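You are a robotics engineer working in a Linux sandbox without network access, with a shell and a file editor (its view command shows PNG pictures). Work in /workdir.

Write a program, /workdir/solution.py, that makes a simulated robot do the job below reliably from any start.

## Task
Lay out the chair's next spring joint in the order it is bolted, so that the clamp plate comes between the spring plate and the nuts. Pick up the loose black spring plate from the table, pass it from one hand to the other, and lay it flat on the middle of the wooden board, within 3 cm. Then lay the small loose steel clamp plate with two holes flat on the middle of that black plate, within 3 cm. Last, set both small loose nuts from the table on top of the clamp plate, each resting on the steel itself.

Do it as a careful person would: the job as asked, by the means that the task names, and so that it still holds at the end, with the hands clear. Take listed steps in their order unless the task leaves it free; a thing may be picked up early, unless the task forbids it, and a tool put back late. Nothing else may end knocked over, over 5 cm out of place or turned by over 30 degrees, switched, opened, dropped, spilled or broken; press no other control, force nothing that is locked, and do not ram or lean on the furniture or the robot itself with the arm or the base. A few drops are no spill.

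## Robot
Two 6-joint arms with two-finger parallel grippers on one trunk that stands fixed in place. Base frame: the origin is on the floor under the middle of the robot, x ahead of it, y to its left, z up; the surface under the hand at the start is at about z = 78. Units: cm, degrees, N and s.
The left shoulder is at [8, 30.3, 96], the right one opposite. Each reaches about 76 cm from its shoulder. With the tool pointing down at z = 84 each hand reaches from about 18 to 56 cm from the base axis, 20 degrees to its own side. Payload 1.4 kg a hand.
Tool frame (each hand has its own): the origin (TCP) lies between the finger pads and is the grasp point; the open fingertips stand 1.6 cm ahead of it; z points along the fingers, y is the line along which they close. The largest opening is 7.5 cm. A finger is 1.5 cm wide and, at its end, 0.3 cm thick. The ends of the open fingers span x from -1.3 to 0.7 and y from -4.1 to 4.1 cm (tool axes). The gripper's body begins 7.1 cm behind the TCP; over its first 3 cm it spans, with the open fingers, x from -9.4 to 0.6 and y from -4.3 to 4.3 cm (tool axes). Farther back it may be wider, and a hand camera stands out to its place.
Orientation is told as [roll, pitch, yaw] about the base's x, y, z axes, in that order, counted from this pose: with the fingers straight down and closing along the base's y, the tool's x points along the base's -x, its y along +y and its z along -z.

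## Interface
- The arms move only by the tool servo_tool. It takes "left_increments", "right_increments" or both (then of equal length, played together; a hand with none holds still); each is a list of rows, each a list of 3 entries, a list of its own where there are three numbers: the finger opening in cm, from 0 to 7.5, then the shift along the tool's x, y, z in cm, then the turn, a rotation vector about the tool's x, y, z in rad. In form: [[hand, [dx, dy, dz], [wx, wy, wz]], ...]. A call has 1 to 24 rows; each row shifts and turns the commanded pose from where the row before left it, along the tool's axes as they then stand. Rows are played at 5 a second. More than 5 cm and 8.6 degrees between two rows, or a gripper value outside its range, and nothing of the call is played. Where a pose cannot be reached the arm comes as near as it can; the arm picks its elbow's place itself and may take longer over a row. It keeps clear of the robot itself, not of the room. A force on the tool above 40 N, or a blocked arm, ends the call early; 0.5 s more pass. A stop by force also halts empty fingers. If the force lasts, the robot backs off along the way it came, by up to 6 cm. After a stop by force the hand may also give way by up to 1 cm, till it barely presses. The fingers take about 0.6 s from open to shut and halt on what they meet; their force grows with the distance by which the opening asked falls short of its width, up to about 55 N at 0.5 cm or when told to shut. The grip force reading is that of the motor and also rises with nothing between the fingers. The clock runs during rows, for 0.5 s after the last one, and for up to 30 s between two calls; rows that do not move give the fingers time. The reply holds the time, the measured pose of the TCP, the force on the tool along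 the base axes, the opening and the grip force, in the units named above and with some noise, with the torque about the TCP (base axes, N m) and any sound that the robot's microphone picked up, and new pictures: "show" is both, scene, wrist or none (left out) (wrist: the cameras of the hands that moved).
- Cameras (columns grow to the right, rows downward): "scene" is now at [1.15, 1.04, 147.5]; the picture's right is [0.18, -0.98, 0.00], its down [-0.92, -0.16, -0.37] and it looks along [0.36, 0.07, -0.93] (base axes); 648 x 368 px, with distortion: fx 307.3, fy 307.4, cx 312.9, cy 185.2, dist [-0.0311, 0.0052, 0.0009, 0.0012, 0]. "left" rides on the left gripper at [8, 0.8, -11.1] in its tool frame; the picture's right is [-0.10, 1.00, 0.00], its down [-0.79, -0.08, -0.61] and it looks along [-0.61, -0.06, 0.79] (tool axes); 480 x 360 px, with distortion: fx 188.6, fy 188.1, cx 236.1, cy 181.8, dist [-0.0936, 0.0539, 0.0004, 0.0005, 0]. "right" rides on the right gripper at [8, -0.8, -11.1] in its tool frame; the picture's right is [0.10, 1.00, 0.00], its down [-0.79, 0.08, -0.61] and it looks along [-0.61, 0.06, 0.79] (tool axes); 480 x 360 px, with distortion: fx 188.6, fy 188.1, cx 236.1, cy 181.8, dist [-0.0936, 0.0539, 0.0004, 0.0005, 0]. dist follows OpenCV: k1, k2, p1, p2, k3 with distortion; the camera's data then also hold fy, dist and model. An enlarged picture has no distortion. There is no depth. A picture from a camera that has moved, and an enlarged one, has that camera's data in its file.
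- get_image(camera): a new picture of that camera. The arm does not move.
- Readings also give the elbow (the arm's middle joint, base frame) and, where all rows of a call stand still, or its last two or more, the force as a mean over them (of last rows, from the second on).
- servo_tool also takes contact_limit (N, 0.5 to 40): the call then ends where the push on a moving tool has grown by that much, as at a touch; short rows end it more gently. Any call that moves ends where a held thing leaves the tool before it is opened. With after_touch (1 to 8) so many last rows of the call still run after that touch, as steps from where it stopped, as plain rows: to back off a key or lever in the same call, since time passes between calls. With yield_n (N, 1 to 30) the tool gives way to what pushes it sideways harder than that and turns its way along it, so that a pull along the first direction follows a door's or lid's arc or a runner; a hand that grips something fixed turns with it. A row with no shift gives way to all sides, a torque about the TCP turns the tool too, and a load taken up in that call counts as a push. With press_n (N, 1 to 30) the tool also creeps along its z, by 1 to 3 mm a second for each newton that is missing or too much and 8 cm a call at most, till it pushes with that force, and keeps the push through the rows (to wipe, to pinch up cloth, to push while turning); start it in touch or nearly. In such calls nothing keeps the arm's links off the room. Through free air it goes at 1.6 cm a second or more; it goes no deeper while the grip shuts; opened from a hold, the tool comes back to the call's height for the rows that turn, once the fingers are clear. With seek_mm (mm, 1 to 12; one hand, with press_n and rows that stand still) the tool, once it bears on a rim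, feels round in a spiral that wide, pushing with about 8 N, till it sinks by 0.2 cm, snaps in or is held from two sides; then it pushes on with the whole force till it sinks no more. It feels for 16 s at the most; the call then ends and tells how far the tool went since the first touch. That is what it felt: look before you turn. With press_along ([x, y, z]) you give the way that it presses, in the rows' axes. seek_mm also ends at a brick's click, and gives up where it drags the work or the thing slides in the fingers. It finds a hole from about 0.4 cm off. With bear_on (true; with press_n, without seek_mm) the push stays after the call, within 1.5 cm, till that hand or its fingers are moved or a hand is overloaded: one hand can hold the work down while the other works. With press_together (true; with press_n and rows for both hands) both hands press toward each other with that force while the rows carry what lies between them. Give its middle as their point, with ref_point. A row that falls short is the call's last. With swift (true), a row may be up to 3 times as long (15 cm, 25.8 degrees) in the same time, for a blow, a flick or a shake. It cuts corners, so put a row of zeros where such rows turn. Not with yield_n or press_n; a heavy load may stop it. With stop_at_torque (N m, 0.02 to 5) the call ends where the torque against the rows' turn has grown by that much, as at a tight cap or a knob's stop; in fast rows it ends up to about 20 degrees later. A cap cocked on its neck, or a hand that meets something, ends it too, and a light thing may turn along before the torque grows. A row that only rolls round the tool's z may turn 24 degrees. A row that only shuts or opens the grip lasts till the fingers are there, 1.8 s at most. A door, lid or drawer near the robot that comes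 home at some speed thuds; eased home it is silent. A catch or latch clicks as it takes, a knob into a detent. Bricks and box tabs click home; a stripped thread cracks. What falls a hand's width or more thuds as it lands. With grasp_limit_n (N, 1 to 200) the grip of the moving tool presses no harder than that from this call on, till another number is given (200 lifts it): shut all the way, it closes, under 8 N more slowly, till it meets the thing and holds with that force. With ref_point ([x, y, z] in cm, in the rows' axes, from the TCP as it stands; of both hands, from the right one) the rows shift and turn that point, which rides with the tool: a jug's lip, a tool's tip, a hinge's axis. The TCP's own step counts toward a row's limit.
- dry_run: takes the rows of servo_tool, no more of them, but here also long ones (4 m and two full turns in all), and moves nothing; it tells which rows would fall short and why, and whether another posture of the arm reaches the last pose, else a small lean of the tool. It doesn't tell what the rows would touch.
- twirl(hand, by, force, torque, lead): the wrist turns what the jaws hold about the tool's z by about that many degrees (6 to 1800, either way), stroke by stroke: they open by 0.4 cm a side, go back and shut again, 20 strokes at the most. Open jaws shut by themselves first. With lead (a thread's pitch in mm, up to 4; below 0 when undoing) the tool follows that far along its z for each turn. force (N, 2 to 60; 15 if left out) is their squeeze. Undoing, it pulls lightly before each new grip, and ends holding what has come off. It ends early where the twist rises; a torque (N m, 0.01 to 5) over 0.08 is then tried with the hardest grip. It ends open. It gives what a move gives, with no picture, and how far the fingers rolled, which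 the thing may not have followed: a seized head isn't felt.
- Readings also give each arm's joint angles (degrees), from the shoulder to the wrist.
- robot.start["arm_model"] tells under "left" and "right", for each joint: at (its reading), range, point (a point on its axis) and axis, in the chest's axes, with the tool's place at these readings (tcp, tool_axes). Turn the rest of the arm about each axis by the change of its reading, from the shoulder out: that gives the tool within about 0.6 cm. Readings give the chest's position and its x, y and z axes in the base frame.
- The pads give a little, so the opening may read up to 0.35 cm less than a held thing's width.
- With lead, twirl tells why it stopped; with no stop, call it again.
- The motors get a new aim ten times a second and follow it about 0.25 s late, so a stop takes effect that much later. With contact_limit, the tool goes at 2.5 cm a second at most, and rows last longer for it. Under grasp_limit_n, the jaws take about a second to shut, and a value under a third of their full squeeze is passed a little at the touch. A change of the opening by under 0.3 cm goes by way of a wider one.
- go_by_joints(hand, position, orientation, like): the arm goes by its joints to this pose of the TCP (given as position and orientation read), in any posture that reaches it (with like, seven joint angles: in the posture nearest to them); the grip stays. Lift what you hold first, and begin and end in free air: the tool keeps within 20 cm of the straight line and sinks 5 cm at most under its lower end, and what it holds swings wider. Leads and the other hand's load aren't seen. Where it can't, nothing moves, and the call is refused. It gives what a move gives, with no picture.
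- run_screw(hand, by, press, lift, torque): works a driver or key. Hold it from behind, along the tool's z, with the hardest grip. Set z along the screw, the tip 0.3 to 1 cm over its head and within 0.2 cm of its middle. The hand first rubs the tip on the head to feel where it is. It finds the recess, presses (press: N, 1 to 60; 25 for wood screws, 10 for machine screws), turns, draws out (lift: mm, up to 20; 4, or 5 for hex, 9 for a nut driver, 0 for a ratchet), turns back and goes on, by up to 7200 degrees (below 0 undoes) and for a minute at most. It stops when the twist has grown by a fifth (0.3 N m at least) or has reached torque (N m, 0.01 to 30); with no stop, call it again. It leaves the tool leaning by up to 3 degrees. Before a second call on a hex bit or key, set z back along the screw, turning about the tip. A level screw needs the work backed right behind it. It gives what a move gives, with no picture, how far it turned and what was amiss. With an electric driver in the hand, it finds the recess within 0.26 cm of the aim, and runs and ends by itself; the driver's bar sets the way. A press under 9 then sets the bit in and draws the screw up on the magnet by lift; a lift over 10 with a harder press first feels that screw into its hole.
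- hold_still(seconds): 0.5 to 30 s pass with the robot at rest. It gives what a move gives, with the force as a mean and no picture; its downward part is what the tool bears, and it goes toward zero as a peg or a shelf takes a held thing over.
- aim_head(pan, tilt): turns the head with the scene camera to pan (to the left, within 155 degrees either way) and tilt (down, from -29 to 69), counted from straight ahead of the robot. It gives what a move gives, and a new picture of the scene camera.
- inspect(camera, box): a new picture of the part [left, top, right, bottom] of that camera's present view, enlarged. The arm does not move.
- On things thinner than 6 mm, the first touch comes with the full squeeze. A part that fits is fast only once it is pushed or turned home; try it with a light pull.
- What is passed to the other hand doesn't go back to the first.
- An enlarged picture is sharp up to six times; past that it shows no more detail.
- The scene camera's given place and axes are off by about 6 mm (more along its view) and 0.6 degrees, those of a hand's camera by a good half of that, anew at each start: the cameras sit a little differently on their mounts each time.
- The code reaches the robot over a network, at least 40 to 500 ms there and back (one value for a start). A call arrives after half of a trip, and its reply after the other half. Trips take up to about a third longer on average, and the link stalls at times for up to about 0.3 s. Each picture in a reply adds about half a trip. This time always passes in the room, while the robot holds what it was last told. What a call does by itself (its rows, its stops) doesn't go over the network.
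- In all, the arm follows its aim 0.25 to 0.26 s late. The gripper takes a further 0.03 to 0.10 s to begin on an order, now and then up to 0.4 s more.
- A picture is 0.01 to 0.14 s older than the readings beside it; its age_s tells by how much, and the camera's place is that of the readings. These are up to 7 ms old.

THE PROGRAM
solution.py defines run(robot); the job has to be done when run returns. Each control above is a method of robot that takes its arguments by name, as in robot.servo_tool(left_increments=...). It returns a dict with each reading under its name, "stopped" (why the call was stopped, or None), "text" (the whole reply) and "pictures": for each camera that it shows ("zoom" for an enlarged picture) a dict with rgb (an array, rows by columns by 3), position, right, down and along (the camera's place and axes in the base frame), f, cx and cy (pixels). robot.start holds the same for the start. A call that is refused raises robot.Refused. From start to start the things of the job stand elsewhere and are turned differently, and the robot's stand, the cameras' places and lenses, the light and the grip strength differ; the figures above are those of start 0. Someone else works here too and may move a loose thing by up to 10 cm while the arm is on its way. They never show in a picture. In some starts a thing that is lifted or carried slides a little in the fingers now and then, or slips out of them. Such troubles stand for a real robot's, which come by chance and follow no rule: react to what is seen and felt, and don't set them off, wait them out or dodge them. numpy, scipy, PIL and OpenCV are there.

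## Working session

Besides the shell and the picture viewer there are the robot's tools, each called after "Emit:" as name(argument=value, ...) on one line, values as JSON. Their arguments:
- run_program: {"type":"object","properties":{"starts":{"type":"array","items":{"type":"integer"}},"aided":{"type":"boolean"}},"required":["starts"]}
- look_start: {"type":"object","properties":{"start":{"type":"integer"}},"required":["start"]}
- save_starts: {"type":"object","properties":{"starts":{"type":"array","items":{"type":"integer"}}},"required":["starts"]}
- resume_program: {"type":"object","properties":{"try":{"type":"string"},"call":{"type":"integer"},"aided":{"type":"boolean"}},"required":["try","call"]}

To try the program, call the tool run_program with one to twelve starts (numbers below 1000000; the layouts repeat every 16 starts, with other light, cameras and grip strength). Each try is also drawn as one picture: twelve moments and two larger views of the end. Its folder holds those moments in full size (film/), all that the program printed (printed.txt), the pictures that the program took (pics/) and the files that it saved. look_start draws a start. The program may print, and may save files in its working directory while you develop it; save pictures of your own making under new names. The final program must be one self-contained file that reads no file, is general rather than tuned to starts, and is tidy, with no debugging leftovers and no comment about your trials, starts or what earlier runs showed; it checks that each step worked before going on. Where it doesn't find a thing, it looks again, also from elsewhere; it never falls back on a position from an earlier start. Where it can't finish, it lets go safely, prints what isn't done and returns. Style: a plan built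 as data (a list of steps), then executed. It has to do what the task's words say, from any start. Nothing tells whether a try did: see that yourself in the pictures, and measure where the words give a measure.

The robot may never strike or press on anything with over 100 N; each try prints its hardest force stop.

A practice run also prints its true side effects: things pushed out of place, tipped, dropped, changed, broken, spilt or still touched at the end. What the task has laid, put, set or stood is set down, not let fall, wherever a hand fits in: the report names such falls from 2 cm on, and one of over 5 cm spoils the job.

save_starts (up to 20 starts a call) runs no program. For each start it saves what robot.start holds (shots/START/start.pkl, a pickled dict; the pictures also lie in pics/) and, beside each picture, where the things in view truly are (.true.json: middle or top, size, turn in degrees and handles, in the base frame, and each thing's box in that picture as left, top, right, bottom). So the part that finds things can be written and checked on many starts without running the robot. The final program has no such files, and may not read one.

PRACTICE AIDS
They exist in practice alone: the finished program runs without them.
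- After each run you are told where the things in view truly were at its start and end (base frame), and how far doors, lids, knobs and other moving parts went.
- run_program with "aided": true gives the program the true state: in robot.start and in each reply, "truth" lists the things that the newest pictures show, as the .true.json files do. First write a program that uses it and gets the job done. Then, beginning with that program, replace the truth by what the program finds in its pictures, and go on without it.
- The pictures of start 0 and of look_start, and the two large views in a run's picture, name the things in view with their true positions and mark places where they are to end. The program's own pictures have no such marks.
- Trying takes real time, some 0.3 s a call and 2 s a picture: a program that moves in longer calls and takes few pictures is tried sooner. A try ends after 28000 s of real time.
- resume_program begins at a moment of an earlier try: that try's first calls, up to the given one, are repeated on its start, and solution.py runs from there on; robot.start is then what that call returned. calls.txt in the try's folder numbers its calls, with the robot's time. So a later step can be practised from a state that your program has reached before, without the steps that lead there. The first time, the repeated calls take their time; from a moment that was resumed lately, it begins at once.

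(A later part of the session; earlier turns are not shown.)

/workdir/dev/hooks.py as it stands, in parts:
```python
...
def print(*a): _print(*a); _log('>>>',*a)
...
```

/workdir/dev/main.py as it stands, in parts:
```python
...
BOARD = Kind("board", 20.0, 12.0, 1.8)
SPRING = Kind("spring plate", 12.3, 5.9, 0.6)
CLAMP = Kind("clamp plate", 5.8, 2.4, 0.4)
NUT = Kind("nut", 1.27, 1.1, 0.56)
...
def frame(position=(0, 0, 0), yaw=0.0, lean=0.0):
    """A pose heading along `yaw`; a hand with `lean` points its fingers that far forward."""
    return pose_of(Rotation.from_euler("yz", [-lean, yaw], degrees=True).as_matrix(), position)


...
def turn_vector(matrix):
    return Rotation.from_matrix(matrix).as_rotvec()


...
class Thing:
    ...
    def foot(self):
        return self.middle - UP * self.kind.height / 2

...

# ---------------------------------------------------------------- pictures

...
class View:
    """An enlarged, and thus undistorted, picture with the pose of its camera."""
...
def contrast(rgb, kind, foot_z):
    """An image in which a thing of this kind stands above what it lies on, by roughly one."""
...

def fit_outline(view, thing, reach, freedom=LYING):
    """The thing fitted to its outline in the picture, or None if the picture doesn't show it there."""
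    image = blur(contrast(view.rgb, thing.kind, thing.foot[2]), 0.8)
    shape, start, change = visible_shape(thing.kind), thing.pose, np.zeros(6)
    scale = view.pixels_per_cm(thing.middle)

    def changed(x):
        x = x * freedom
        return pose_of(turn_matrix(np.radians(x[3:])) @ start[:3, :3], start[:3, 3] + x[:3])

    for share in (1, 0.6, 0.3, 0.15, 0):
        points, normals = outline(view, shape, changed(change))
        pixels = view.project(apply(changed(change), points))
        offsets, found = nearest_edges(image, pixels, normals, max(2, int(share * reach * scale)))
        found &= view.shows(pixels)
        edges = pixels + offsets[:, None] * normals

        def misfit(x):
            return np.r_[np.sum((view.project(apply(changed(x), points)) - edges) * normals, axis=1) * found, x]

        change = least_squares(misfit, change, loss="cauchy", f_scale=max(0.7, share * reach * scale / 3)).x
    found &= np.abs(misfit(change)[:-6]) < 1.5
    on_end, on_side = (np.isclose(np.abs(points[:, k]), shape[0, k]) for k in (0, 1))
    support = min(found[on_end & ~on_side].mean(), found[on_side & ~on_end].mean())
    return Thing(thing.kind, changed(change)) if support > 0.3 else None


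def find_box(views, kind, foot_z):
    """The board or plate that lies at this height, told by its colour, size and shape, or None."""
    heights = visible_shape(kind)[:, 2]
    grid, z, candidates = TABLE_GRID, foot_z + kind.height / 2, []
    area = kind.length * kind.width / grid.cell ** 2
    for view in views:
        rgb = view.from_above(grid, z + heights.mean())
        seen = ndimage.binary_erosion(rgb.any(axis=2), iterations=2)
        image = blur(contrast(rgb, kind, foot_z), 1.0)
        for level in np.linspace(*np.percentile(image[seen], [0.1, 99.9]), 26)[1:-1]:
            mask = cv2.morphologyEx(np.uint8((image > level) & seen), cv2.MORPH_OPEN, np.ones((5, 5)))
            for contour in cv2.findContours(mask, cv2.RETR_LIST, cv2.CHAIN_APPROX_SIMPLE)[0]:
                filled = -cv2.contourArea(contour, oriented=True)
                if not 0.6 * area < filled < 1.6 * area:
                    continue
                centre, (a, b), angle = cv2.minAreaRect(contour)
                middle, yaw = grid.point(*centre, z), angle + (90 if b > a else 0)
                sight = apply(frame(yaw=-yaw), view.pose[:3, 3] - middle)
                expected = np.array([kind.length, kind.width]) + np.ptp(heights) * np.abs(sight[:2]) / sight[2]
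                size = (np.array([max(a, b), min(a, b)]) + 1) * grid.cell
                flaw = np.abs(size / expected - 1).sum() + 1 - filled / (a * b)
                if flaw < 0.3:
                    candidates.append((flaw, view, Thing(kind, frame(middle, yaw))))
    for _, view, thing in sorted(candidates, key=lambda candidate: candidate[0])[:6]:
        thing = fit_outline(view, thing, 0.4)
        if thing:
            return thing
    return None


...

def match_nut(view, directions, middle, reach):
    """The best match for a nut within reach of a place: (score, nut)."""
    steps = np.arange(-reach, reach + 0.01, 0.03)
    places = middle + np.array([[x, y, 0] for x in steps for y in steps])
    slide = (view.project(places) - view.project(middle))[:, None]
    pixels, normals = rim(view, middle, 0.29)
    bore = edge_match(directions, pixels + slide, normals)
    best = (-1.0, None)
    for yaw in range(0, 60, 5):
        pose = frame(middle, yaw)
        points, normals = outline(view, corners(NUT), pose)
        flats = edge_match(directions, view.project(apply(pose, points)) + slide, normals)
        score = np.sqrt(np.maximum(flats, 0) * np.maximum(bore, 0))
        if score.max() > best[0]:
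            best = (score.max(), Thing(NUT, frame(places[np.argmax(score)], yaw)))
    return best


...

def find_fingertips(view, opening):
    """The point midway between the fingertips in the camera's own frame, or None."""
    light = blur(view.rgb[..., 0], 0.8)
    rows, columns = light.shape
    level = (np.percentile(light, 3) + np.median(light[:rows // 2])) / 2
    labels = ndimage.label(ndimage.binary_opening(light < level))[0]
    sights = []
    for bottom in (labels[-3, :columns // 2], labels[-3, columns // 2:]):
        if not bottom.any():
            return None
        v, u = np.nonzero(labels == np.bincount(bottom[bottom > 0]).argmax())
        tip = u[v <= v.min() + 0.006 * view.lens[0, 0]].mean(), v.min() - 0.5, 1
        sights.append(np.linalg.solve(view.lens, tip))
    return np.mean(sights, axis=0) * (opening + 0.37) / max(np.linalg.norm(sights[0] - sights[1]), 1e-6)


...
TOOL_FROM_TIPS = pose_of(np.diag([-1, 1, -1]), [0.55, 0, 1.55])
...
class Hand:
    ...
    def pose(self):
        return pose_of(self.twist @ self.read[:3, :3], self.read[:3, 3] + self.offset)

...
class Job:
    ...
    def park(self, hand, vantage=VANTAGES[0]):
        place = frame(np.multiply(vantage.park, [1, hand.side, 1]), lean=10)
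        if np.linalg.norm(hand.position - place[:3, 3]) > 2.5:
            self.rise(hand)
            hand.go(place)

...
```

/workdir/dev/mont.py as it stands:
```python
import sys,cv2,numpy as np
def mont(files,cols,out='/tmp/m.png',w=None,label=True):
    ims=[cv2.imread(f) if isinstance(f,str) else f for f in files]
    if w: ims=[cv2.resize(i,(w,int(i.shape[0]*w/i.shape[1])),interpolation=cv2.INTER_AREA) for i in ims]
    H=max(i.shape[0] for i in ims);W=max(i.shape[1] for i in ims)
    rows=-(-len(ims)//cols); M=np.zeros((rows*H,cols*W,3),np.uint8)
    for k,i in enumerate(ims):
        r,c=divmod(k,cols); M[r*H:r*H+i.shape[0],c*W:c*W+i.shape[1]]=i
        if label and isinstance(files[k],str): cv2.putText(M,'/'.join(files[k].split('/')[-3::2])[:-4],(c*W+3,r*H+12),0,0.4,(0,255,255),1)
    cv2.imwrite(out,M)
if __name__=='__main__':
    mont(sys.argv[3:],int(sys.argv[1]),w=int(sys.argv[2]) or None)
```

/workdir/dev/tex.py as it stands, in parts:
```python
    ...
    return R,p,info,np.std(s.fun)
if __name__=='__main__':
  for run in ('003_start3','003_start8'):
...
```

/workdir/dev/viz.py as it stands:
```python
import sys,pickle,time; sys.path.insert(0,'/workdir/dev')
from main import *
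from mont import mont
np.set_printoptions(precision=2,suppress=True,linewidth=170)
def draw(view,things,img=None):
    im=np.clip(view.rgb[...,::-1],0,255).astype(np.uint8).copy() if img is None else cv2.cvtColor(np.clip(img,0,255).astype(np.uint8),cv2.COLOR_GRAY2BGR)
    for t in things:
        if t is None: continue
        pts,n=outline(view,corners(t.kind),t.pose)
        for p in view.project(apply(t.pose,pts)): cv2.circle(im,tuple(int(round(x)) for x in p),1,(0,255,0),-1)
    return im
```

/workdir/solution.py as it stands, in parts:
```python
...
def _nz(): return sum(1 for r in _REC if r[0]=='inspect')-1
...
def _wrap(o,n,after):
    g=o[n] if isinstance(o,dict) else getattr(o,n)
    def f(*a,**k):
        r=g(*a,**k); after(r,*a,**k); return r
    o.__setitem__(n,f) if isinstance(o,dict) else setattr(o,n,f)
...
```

```bash
cd /workdir; grep -v 'nut?' runs/005_start0/log.txt | cut -c1-200 | sed -n '1,16p'; echo ...;  grep -v 'nut?' runs/005_start0/log.txt | cut -c1-160 | tail -78 | sed 's/), (.*//' | head -72
```

```text
  #1 t1.9 l go [24. 47. 94.][  0. -10.   0.] err [-0.03  0.05  0.  ] lag [ 0.03 -0.05 -0.  ] F [3.1, 1.5, 0.0] w 7.5
  #2 t5.9 r go [ 24. -47.  94.][  0. -10.   0.] err [-0.21  0.02 -0.08] lag [ 0.21 -0.02  0.08] F [0.2, 1.6, 0.1] w 7.5
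SURVEY z4 -0.39 board[39.78  8.56 78.9 ][ 0.  -0.  90.2] spring plate[ 36.77 -15.39  78.3 ][0. 0. 0.] clamp plate[30.97 20.73 78.2 ][ 0.   0.  89.9] nut[39.55 28.41 78.28][ 0.  0. 35.] nut[44.51 23.47
>>> pass the spring plate over and lay it on the board
  GRASP right 0 40 4.5
  #9 t12.4 r go [ 39. -30.  84.][  0. -15.   0.] err [-0.27 -0.02  0.11] lag [ 0.27  0.02 -0.11] F [-6.0, -0.4, 0.1] w 7.5
      truth [('ing plate', [36.9, -15.1, 78.3], 0.0, 0), ('amp plate', [31.3, 21.2, 78.2], 0.0, 0)]
    z5 r FINGERS True [-7.59 -0.66 12.96]
  #11 t14.4 r go [ 32.27 -15.39  83.7 ][ -0. -40.   0.] err [ 0.03  0.1  -0.15] lag [-0.03 -0.1   0.15] F [3.0, 2.6, -0.3] w 7.5
      truth [('ing plate', [36.9, -15.1, 78.3], 0.0, 0), ('amp plate', [31.3, 21.2, 78.2], 0.0, 0)]
    z6 r look [ 32.39 -16.16  83.26][ -1.5 -39.6  -0.3] off [ 0.1  -0.86 -0.29] [-0.9 -0.1 -1.9]
    sight spring plate[ 36.84 -15.39  78.3 ][-0.  0.  0.]
  #13 t16.3 r go [ 32.34 -15.39  80.4 ][  0. -40.   0.] err [ 0.27 -0.27  1.24] lag [-0.29  0.17 -0.8 ] F [1.6, 0.2, 1.6] w 7.5
      truth [('ing plate', [36.9, -15.1, 78.3], 0.0, 0), ('amp plate', [31.3, 21.2, 78.2], 0.0, 0)]
    z7 r look [ 32.69 -15.7   81.7 ][ -0.  -40.4  -0.9] off [ 0.18 -0.91 -0.23] [-0.8 -0.1 -2. ]
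    sight spring plate[ 36.87 -15.39  78.3 ][-0.  0.  0.]
...
    sight spring plate[ 36.87 -15.39  78.3 ][   0.    -0.  -179.9]
  #78 t89.7 r go [ 32.37 -15.39  79.2 ][ -0.  -40.    0.1] err [0.58 0.13 0.68] lag [-0.8 -0.5 -0.8] F [-0.9, 0.7, 2.3] w 7.5
      truth [('ing plate', [36.9, -15.1, 78.3], 0.0, 0
    z42 r look [ 32.88 -15.11  79.89][ -0.1 -40.   -0.1] off [ 0.11 -0.77 -0.23] [-0.8 -0.1 -1.8]
    sight spring plate[ 36.87 -15.39  78.3 ][   0.    -0.  -179.9]
  #80 t90.9 r go [ 32.37 -15.39  79.2 ][  0.  -40.    0.1] err [ 0.6  -0.05  0.6 ] lag [-0.8  -0.45 -0.8 ] F [0.2, 1.1, 2.2] w 7.5
  #81 t91.9 r go [ 32.37 -15.39  79.2 ][  0.  -40.    0.1] err [ 0.59 -0.04  0.6 ] lag [-0.8  -0.41 -0.8 ] F [-0.6, 1.5, 1.4] w 7.5
  #82 t92.8 r go [ 32.37 -15.39  79.2 ][  0.  -40.    0.1] err [ 0.59 -0.05  0.6 ] lag [-0.8  -0.36 -0.8 ] F [0.2, 1.2, 1.1] w 7.5
  #83 t94.8 r go [ 32.37 -15.39  77.85][  0.  -40.    0.1] err [0.65 0.05 0.77] lag [-0.8 -0.4 -0.8] F [-0.6, -0.5, 1.9] w 7.5
  #84 t95.7 r go [ 32.37 -15.39  77.85][  0.  -40.    0.1] err [0.73 0.03 0.77] lag [-0.8  -0.44 -0.8 ] F [-0.6, 1.0, 2.2] w 7.5
  #85 t96.7 r go [ 32.37 -15.39  77.85][  0.  -40.    0.1] err [0.73 0.02 0.76] lag [-0.8  -0.46 -0.8 ] F [-0.4, 0.3, 3.5] w 7.5
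  #86 r GRIP 0 w 0.01 N 42.1 [ 33.25 -15.2   78.68][  0.1 -40.7  -0.4]
>>>   setback: the fingers closed to 0.01 cm, not on the spring plate
  #87 r GRIP 1.21 w 1.17 N 0.0 [ 33.25 -15.3   78.69][ -0.2 -40.7  -0.2]
  #88 t102.9 r go [ 33.25 -15.3   82.7 ][ -0.2 -40.7  -0.2] err [ 0.23 -0.2  -0.02] lag [-0.8  -0.26 -0.78] F [-0.1, -0.1, -2.7] w 1.18
  #89 t106.1 r go [ 24. -47.  94.][  0. -10.   0.] err [1.13 0.7  1.55] lag [-0.8 -0.7 -0.8] F [-2.0, 2.1, -2.6] w 1.18
SURVEY z47 -0.39 board[39.79  8.55 78.9 ][ 0.   0.  90.2] spring plate[ 36.84 -15.51  78.3 ][  -0.    -0.  -179.2] clamp plate[30.98 20.73 78.2 ][ 0.  0. 90.] n
>>> pass the spring plate over and lay it on the board
  GRASP right 180 40 4.5
  #95 t111.7 r go [ 32.34 -15.58  83.7 ][  0.  -40.    0.8] err [0.93 0.07 1.09] lag [-0.8  -0.07 -0.8 ] F [-2.4, -3.4, -0.5] w 7.5
      truth [('ing plate', [37.0, -15.2, 78.3], 1.0, 0
    z48 r look [ 33.23 -15.61  84.73][ -1.  -38.9   1.4] off [ 0.08 -0.88 -0.29] [-0.8  0.  -1.9]
    sight spring plate[ 36.91 -15.53  78.3 ][   0.    -0.  -179.2]
  #97 t114.2 r go [ 32.41 -15.59  80.4 ][  0.  -40.    0.8] err [0.6  0.35 0.66] lag [-0.8  -0.42 -0.8 ] F [-0.2, -0.2, 1.7] w 7.5
      truth [('ing plate', [37.0, -15.2, 78.3], 1.0, 0
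    z49 r look [ 33.11 -15.26  81.08][ -0.4 -39.5   1. ] off [ 0.17 -0.9  -0.26] [-0.9  0.  -2. ]
    sight spring plate[ 36.95 -15.52  78.3 ][   0.    -0.  -179.2]
  #99 t115.8 r go [ 32.45 -15.58  79.2 ][  0.  -40.    0.8] err [0.62 0.08 0.71] lag [-0.8 -0.5 -0.8] F [-0.8, 1.3, 1.7] w 7.5
      truth [('ing plate', [37.0, -15.2, 78.3], 1.0, 0
    z50 r look [ 33.   -15.36  79.92][ -0.2 -39.6   0.9] off [ 0.09 -0.76 -0.26] [-0.8  0.1 -1.8]
    sight spring plate[ 36.96 -15.51  78.3 ][   0.    -0.  -179.1]
  #101 t117.0 r go [ 32.46 -15.58  79.2 ][ -0.  -40.    0.9] err [ 0.61 -0.11  0.62] lag [-0.8  -0.39 -0.8 ] F [0.5, 1.8, 1.2] w 7.5
  #102 t117.9 r go [ 32.46 -15.58  79.2 ][ -0.  -40.    0.9] err [ 0.61 -0.01  0.66] lag [-0.8  -0.39 -0.8 ] F [1.3, 1.2, 1.0] w 7.5
  #103 t118.9 r go [ 32.46 -15.58  79.2 ][ -0.  -40.    0.9] err [ 0.61 -0.01  0.65] lag [-0.8  -0.38 -0.8 ] F [-0.5, 0.5, 2.0] w 7.5
  #104 t120.8 r go [ 32.46 -15.58  77.85][ -0.  -40.    0.9] err [ 0.63 -0.01  0.66] lag [-0.8  -0.37 -0.8 ] F [-0.5, 0.3, 3.4] w 7.5
  #105 t121.8 r go [ 32.46 -15.58  77.85][ -0.  -40.    0.9] err [ 0.63 -0.01  0.65] lag [-0.8  -0.36 -0.8 ] F [-0.4, 0.2, 3.2] w 7.5
  #106 t122.8 r go [ 32.46 -15.58  77.85][ -0.  -40.    0.9] err [ 0.62 -0.02  0.65] lag [-0.8  -0.33 -0.8 ] F [-0.4, -1.0, 2.5] w 7.5
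  #107 r GRIP 0 w 5.77 N 55.0 [ 33.11 -15.61  78.51][ -0.3 -40.    0.7]
  #108 t126.9 r go [ 33.11 -15.61  82.7 ][ -0.3 -40.    0.7] err [-0.13 -0.35 -0.26] lag [-0.67  0.02 -0.54] F [0.5, 0.1, -3.7] w 5.77
  #109 t132.3 r go [39.79  4.05 82.7 ][ -0. -40.  90.] err [ 1.39 -0.25  0.94] lag [-0.8   0.25 -0.8 ] F [-4.8, -3.5, -1.6] w 5.77
      truth [('ing plate', [41.2, 7.5, 82.6], 89.0, 7
    z51 r look [41.02  3.58 83.24][  2.1 -36.8  87.4] off [-0.07 -0.97 -0.66] [-2.6  1.4 -1.8]
  #111 t133.7 r go [39.79  4.05 82.7 ][ -0. -40.  90.] err [ 0.46  0.   -0.74] lag [-0.8   0.25 -0.06] F [5.4, 1.8, -2.0] w 5.77
  #112 t136.3 l go [44.  32.5 84. ][  0. -15.   0.] err [-0.17  0.06  0.22] lag [ 0.17 -0.06 -0.22] F [-1.0, 1.0, 0.6] w 7.5
      truth [('ing plate', [40.4, 8.0, 81.3], 90.0, 6
    z52 l FINGERS True [-6.89  0.83 12.63]
  #114 t139.9 l go [39.79 21.05 87.35][  0. -40. -90.] err [-0.09  0.25  0.01] lag [ 0.09 -0.25 -0.01] F [-5.5, -0.6, -0.2] w 7.5
  #115 t141.6 l go [39.79 16.05 85.85][  0. -40. -90.] err [0.28 0.03 0.62] lag [-0.28 -0.03 -0.62] F [1.8, 1.2, 1.3] w 7.5
      truth [('ing plate', [40.4, 8.0, 81.3], 90.0, 6
    z53 l look [39.72 15.98 86.15][ -2.6 -41.  -87.2] off [-0.36 -0.09 -0.31] [-0.4  2.8  0.9]
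    AIR spring plate[40.03  5.23 81.04][ -1.7  -0.6 -90. ]
  #117 t144.8 l go [40.07 11.24 82.33][ -2.2 -40.6 -88.6] err [ 0.04  0.   -0.05] lag [-0.32 -0.03 -0.56] F [0.4, 1.3, 1.9] w 7.5
      truth [('ing plate', [40.3, 8.0, 81.3], 90.0, 7
    z54 l look [40.19 11.47 82.2 ][ -1.3 -40.6 -89.3] off [-0.28  0.13 -0.38] [0.1 2.8 0.9]
    AIR spring plate[40.03  5.15 81.17][ -1.6  -1.9 -89.6]
  #119 t146.4 l go [40.   10.36 81.54][ -2.1 -41.9 -88.2] err [-0.02  0.2  -0.2 ] lag [-0.3  -0.23 -0.37] F [0.9, -0.2, 0.7] w 7.5
      truth [('ing plate', [40.3, 8.0, 81.3], 90.0, 7
    z55 l look [40.   10.63 81.3 ][ -1.  -41.5 -88.6] off [-0.26  0.2  -0.43] [0.2 2.8 1. ]
    AIR spring plate[40.01  5.08 81.24][ -1.2  -2.5 -89.4]
  #121 t147.9 l go [39.95  9.54 80.39][ -1.7 -42.4 -88.3] err [ 0.11 -0.03  0.01] lag [-0.42 -0.2  -0.38] F [0.5, 0.9, 1.4] w 7.5
  #122 l GRIP 0 w 5.79 N 54.7 [40.01  9.47 80.45][ -0.7 -42.3 -88.6]
  #123 r GRIP 7.5 w 7.48 N 0.0 [40.31  4.37 82.26][  1.1 -38.8  89.1]
  #124 t154.0 r go [40.31 -0.63 84.26][  1.1 -38.8  89.1] err [0.68 0.55 0.58] lag [-0.8  -0.3  -0.64] F [0.9, 1.8, -1.0] w 7.48
  #125 t158.1 r go [ 24. -47.  94.][  0. -10.   0.] err [1.17 0.52 1.39] lag [-0.8  -0.52 -0.8 ] F [-0.8, 2.8, -1.5] w 7.48
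  #126 t159.7 l go [39.77 13.05 82.7 ][ -0.  -40.  -89.8] err [-0.6   0.07 -0.73] lag [ 0.6  -0.07  0.73] F [-0.7, -0.2, -3.5] w 5.79
      truth [('ing plate', [39.3, 11.3, 82.8], 89.0, 5
    z56 l look [39.   12.81 81.97][ -1.9 -39.8 -88.8] off [-0.44 -0.12 -0.42] [-0.1  2.9  0.7]
>>>   setback: the board is not where it was
  #128 t161.7 l go [39.   12.81 79.8 ][ -1.9 -39.8 -88.8] err [-0.09  0.02  0.32] lag [ 0.09 -0.02 -0.32] F [-1.1, -0.9, 1.0] w 5.79
  #129 l GRIP 6.99 w 7.0 N 0.0 [38.91 12.85 80.1 ][ -1.9 -39.8 -88.8]
  #130 t165.0 l go [38.91 12.85 82.7 ][ -1.9 -39.8 -88.8] err [-0.39  0.12 -0.81] lag [ 0.48 -0.14  0.49] F [-0.1, -0.2, -1.3] w 7.0
  #131 t166.2 l go [38.52 12.96 82.7 ][ -3.3 -39.4 -88. ] err [ 0.09 -0.04 -0.  ] lag [ 0.39 -0.09  0.49] F [-2.3, 0.6, -2.4] w 7.0
```

```bash
cd /workdir; grep -v 'nut?\|truth\|sight\|look' runs/005_start0/log.txt | cut -c1-150 | sed -n '9,36p'; cat >> dev/viz.py <<'E'
def load(run):
    st,rec=pickle.load(open(f'/workdir/runs/{run}/rec.pkl','rb'))
    for n,k,r in rec:
        if isinstance(r,dict):
            for p in r['pictures'].values(): p['rgb']=cv2.imdecode(p['rgb'],1)
    return st,rec
def zooms(run): return [r['pictures']['zoom'] for n,k,r in load(run)[1] if n=='inspect']
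if __name__=='__main__':
    # viz.py RUN COLS WIDTH z z z
    Z=zooms(sys.argv[1]); ims=[]
    for k in sys.argv[4:]:
        im=Z[int(k)]['rgb'][...,::-1].copy(); cv2.putText(im,'z'+k,(4,16),0,.6,(0,255,255),2); ims.append(im)
    mont(ims,int(sys.argv[2]),w=int(sys.argv[3]) or None)
E
python dev/viz.py 005_start0 3 420 7 50 51 53 55 56; python - <<'E'
import sys; sys.path.insert(0,'/workdir/dev')
from viz import *
st,rec=load('005_start0')
print(rec[12][1]); print([l for l in rec[12][2]['text'].split('\n') if not l.startswith('left')])
E
```

```text
  #13 t16.3 r go [ 32.34 -15.39  80.4 ][  0. -40.   0.] err [ 0.27 -0.27  1.24] lag [-0.29  0.17 -0.8 ] F [1.6, 0.2, 1.6] w 7.5
>>>   setback: the right arm fell short of its goal
  #16 t18.1 r go [ 32.69 -15.71  82.7 ][ -0.  -40.4  -0.9] err [ 0.    0.   -1.01] lag [-0.62  0.49 -0.8 ] F [0.2, -0.3, 1.1] w 7.5
  #17 t19.8 r go [ 32.69 -15.71  82.7 ][ -0.  -40.4  -0.9] err [-0.37 -0.27  0.66] lag [-0.24  0.76 -0.8 ] F [0.6, 0.8, -2.3] w 7.5
  #18 t23.0 r go [ 24. -47.  94.][  0. -10.   0.] err [ 0.58 -0.32  2.04] lag [-0.58  0.32 -0.8 ] F [-4.5, 3.0, -3.3] w 7.5
SURVEY z12 -0.39 board[39.78  8.55 78.9 ][ 0.  -0.  90.3] spring plate[ 36.76 -15.39  78.3 ][  -0.   -0. -180.] clamp plate[30.97 20.72 78.2 ][ 0.  0.
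>>> pass the spring plate over and lay it on the board
  GRASP right 180 40 4.5
  #24 t28.6 r go [ 32.26 -15.39  83.7 ][ -0. -40.   0.] err [-0.08 -0.66  1.78] lag [ 0.08  0.66 -0.8 ] F [-1.4, -3.0, 0.1] w 7.5
  #26 t31.0 r go [ 32.34 -15.4   80.4 ][ -0. -40.  -0.] err [0.53 0.29 1.38] lag [-0.45  0.38 -0.8 ] F [0.7, -0.1, 1.3] w 7.5
>>>   setback: the right arm fell short of its goal
  #29 t33.0 r go [ 32.74 -15.22  82.7 ][ -0.1 -39.4   0.4] err [ 0.    0.   -1.27] lag [-0.8   0.21 -0.8 ] F [1.0, -0.4, 1.9] w 7.5
  #30 t34.5 r go [ 32.74 -15.22  82.7 ][ -0.1 -39.4   0.4] err [-0.29 -0.16  0.35] lag [-0.51  0.37 -0.8 ] F [1.4, -0.8, -2.7] w 7.5
  #31 t37.7 r go [ 24. -47.  94.][  0. -10.   0.] err [0.6  0.11 1.54] lag [-0.6  -0.11 -0.8 ] F [-4.2, 2.7, -3.6] w 7.5
SURVEY z19 -0.39 board[39.79  8.55 78.9 ][ 0.  -0.  90.3] spring plate[ 36.77 -15.38  78.3 ][ 0.  0. -0.] clamp plate[30.98 20.74 78.2 ][ 0.  0. 90.] 
>>> pass the spring plate over and lay it on the board
  GRASP right 0 40 4.5
  #37 t43.3 r go [ 32.27 -15.38  83.7 ][  0. -40.  -0.] err [ 0.43 -0.33  1.4 ] lag [-0.43  0.33 -0.8 ] F [-1.1, -2.4, 1.0] w 7.5
  #39 t45.7 r go [ 32.34 -15.4   80.4 ][ -0.  -40.    0.1] err [0.46 0.28 1.18] lag [-0.8   0.05 -0.8 ] F [0.3, 0.2, 2.6] w 7.5
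>>>   setback: the right arm fell short of its goal
  #42 t47.5 r go [ 32.89 -15.12  82.7 ][  0.3 -40.4  -0.1] err [ 0.   -0.   -1.11] lag [-0.8  -0.21 -0.8 ] F [0.6, -0.7, 2.2] w 7.5
  #43 t49.2 r go [ 32.89 -15.12  82.7 ][  0.2 -40.4  -0.1] err [ 0.13 -0.15  0.55] lag [-0.8  -0.06 -0.8 ] F [-0.8, 0.6, -2.2] w 7.5
  #44 t52.4 r go [ 24. -47.  94.][  0. -10.   0.] err [0.97 0.4  2.17] lag [-0.8 -0.4 -0.8] F [-2.6, 1.3, -2.2] w 7.5
SURVEY z26 -0.39 board[39.79  8.55 78.9 ][ 0.  -0.  90.2] spring plate[ 36.76 -15.39  78.3 ][  -0.   -0. -180.] clamp plate[30.98 20.73 78.2 ][ 0.  0.
>>> pass the spring plate over and lay it on the board
  GRASP right 180 40 4.5
  #50 t58.0 r go [ 32.26 -15.39  83.7 ][ -0. -40.   0.] err [ 1.   -0.15  1.78] lag [-0.8   0.15 -0.8 ] F [1.4, -1.7, 0.8] w 7.5
>>>   setback: the right arm fell short of its goal
{'right_increments': [[7.5, [0.3746743120132834, 0.14399482538018304, 0.433189928801319], [-0.0065177185034463545, 0.000277014149130375, -0.002958305631193411]], [7.5, [0.37410569812468, 0.1422778900825037, 0.43428192208909167], [-0.006517718503446355, 0.00027701414913041577, -0.0029583056311934105]], [7.5, [0.3735418755044293, 0.1405521994684431, 0.4353625394444123], [-0.0065177185034463545, 0.00027701414913022305, -0.002958305631193409]], [7.5, [0.3729828730815683, 0.13881784208102133, 0.4364317254222456], [-0.006517718503446354, 0.00027701414913043897, -0.002958305631193409]], [7.5, [0.3724287195378366, 0.1370749069079391, 0.4374894251639603], [-0.00651771850344635, 0.00027701414913043577, -0.002958305631193407]], [7.5, [0.0, 1.7763568394002505e-15, 0.0], [1.8543282849699904e-18, -4.854586242030418e-17, -4.1304654798185495e-18]]]}
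['time: 16.3', 'right_position: [31.93, -14.83, 83.47]', 'right_orientation: [1.1, -40.3, 0.4]', 'right_wrist_force: [1.6, 0.2, 1.6]', 'right_torque: [-0.04, -0.03, 0.01]', 'right_gripper_width: 7.5', 'right_gripper_force: 0.0', 'right_joint angles: [38.6, -1.8, 0.0, 148.8, -1.2, 112.6, 30.7]', 'right_elbow: [6.78, -29.2, 122.19]', "right hand out of reach, approached as far as the arm can: row 5 (row 5: the arm would meet the robot's body; short by 0.6 cm and 0.0 degrees)", "right joints allow a turn about the tool's z of: [90.0, -160.0]", 'chest position: [0.01, -0.01, 96.0]', 'chest axes: [[1.0, 0.0, 0.0], [0.0, 1.0, 0.0], [0.0, 0.0, 1.0]]', 'head pan, tilt: [0.0, 60.1]']
```

View /tmp/m.png

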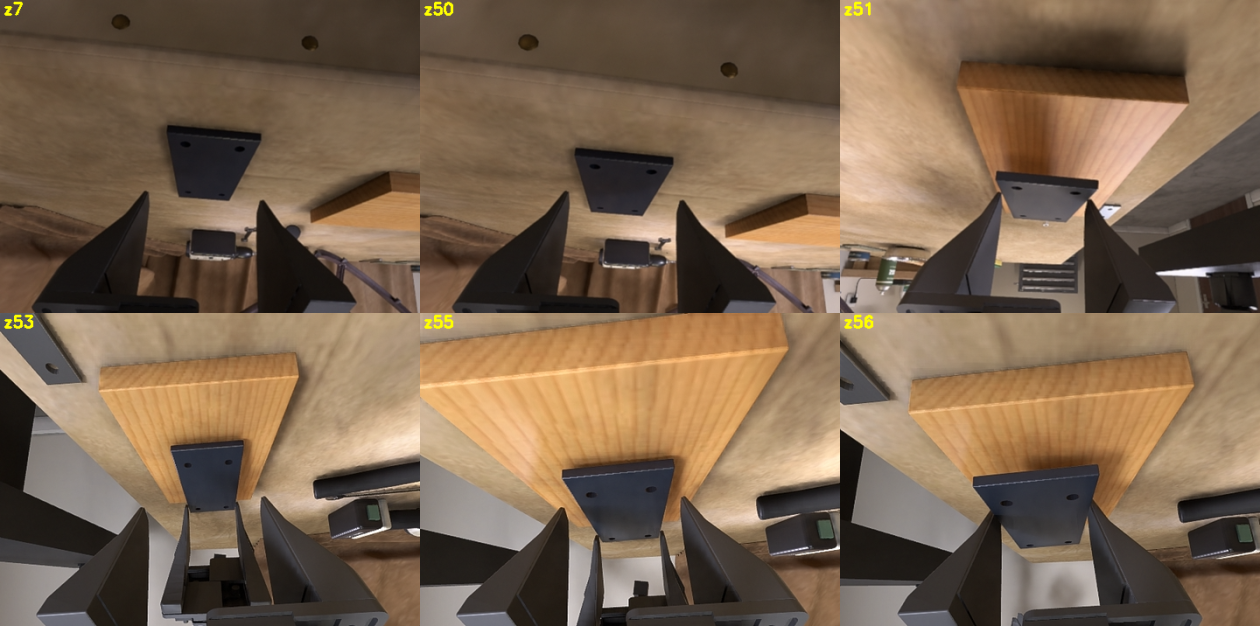

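```bash
cd /workdir; cat > dev/replay.py <<'E'
"""replay(run): feeds a run's recorded replies to that run's own solution; returns (module, captured calls [(fn, z, args, result)])"""
import sys,importlib.util,copy; sys.path.insert(0,'/workdir/dev')
from viz import *
import main
class Replay:
    class Refused(Exception): pass
    def __init__(s,run): s.start,s.rec=load(run); s.i=0
    def __getattr__(s,n):
        def f(**k):
            m,_,r=s.rec[s.i]; s.i+=1; assert m==n,(s.i,m,n)
            if isinstance(r,str): raise s.Refused(r)
            return r
        return f
def conv(x):
    n=type(x).__name__
    if n=='Kind': return {k.name:k for k in(BOARD,SPRING,CLAMP,NUT)}[x.name]
    if n=='Thing': return Thing(conv(x.kind),x.pose.copy())
    if n=='View': v=View.__new__(View); v.__dict__.update(x.__dict__); v.pose=x.pose.copy(); return v
    if n in('list','tuple'): return type(x)(conv(y) for y in x)
    return x
def replay(run,fns=('fit_outline','match_nut','find_box','find_fingertips')):
    import os
    cache=f'/workdir/runs/{run}/cap.pkl'
    if os.path.exists(cache): return [(a,b,conv(c),conv(d)) for a,b,c,d in pickle.load(open(cache,'rb'))]
    sp=importlib.util.spec_from_file_location('sol',f'/workdir/runs/{run}/solution.py'); m=importlib.util.module_from_spec(sp); sys.modules['sol']=m; sp.loader.exec_module(m)
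    m._print=lambda *a:None; cap=[]
    for fn in fns:
        if fn in m.__dict__: m._wrap(m.__dict__,fn,lambda r,*a,fn=fn,**k:cap.append((fn,m._nz(),conv(a),conv(r))))
    try: m.run(Replay(run))
    except Exception as e: print('replay ended:',repr(e))
    pickle.dump(cap,open(cache,'wb'))
    return cap
E
cat > /tmp/b.py <<'E'
import sys; sys.path.insert(0,'/workdir/dev')
from replay import *
o=[]
for fn,z,a,r in replay('005_start0'):
    if fn=='fit_outline' and z in(53,55,56):
        v,t=a[:2]; im=contrast(v.rgb,t.kind,t.foot[2]); o+=[draw(v,[t]),draw(v,[r],(im-im.min())*255/np.ptp(im))]
mont(o[::2]+o[1::2],3)
E
python /tmp/b.py
cat dev/main.py > solution.py; cat >> solution.py <<'E'
def run(robot):
    job=Job(robot); out=open('out.txt','w')
    for h in job.hands: job.park(h)
    h=job.hands[1]
    def dry(poses):
        tools=[p@TOOL_FROM_TIPS for p in [h.aim]+poses]
        steps=[np.linalg.inv(a)@b for a,b in zip(tools,tools[1:])]
        return robot.dry_run(right_increments=[[7.5,s[:3,3].tolist(),turn_vector(s[:3,:3]).tolist()] for s in steps])
    for y,lean,yaw in ((-15,40,0),(-26,40,0),(-40,40,0),(-20,30,0),(-20,20,0),(-20,30,90)):
        s=''
        for z in (78,79.5,81,83,85):
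            lo,hi=20,36
            for _ in range(5):
                x=(lo+hi)/2; r=dry([frame([40,y,z],yaw,lean),frame([x,y,z],yaw,lean)])
                if r['text'].startswith('every row'): hi=x
                else: lo=x; bad=r
            s+=f' z{z}:{hi}'
        print(y,lean,yaw,s,file=out)
    print(bad,file=out)
    print(dry([frame([75,-20,80],0,0)]),file=out)
    out.close()
E
```

```text
(no output)
```

View /tmp/m.png

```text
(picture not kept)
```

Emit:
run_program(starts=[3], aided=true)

```text
start 3: the program ran to its end; ended at 26 s after 153 calls; force stops 0; side effects: none; picture: runs/006_start3/film.png
truly, at the start (base frame, cm): new spring plate middle [42.0, -36.4, 78.3], turned 0.0 degrees; backing board top [45.0, 4.0, 79.8], turned -90.0 degrees; loose clamp plate middle [37.0, 20.5, 78.2], turned 0.0 degrees
truly, at the end (base frame, cm): new spring plate middle [42.0, -36.4, 78.3], turned 0.0 degrees; backing board top [45.0, 4.0, 79.8], turned -90.0 degrees; loose clamp plate middle [37.0, 20.5, 78.2], turned 0.0 degrees
```

```bash
cd /workdir; cat runs/006_start3/out.txt
```

```text
-15 40 0  z78:32.5 z79.5:32.5 z81:32.5 z83:20.5 z85:20.5
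-26 40 0  z78:32.5 z79.5:32.5 z81:32.5 z83:26.5 z85:26.0
-40 40 0  z78:32.5 z79.5:32.5 z81:32.5 z83:24.0 z85:20.5
-20 30 0  z78:31.5 z79.5:30.0 z81:24.5 z83:21.0 z85:20.5
-20 20 0  z78:23.0 z79.5:21.5 z81:20.5 z83:20.5 z85:20.5
-20 30 90  z78:22.5 z79.5:22.5 z81:22.0 z83:21.0 z85:20.5
{'stopped': None, 'text': "right hand would fall short: row 2 (row 2: the arm would meet the robot's body; short by 0.6 cm and 0.0 degrees; no clear posture reaches the last pose from here)", 'right hand would fall short': "row 2 (row 2: the arm would meet the robot's body; short by 0.6 cm and 0.0 degrees; no clear posture reaches the last pose from here)", 'truth': [{'name': 'new spring plate', 'centre': [42.0, -36.4, 78.3], 'size': [12.3, 5.9, 0.6], 'yaw': 0.0, 'tilt': 0, 'foot_top_z': [78.0, 78.6]}, {'name': 'backing board', 'top': [45.0, 4.0, 79.8], 'size': [18.0, 10.0], 'yaw': -90.0}, {'name': 'loose clamp plate', 'centre': [37.0, 20.5, 78.2], 'size': [2.4, 5.8, 0.4], 'yaw': 0.0, 'tilt': 0, 'foot_top_z': [78.0, 78.4]}], 'pictures': {}}
{'stopped': None, 'text': 'right hand would fall short: row 1 (row 1: joint 4 at its end (1 is at the shoulder); short by 24.2 cm and 4.0 degrees; no clear posture reaches the last pose from here)', 'right hand would fall short': 'row 1 (row 1: joint 4 at its end (1 is at the shoulder); short by 24.2 cm and 4.0 degrees; no clear posture reaches the last pose from here)', 'truth': [{'name': 'new spring plate', 'centre': [42.0, -36.4, 78.3], 'size': [12.3, 5.9, 0.6], 'yaw': 0.0, 'tilt': 0, 'foot_top_z': [78.0, 78.6]}, {'name': 'backing board', 'top': [45.0, 4.0, 79.8], 'size': [18.0, 10.0], 'yaw': -90.0}, {'name': 'loose clamp plate', 'centre': [37.0, 20.5, 78.2], 'size': [2.4, 5.8, 0.4], 'yaw': 0.0, 'tilt': 0, 'foot_top_z': [78.0, 78.4]}], 'pictures': {}}
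```

```bash
cd /workdir && ls && ls dev runs | head -80 && wc -l dev/main.py dev/hooks.py
```

```text
dev
pics
runs
shots
solution.py
start0
dev:
base.py
build.sh
hooks.py
kin.py
main.py
mont.py
replay.py
tex.py
viz.py

runs:
002_start0
003_start3
003_start8
004_start12
004_start13
004_start14
004_start15
004_start2
004_start4
004_start7
004_start9
005_start0
006_start3
  951 dev/main.py
   45 dev/hooks.py
  996 total
```

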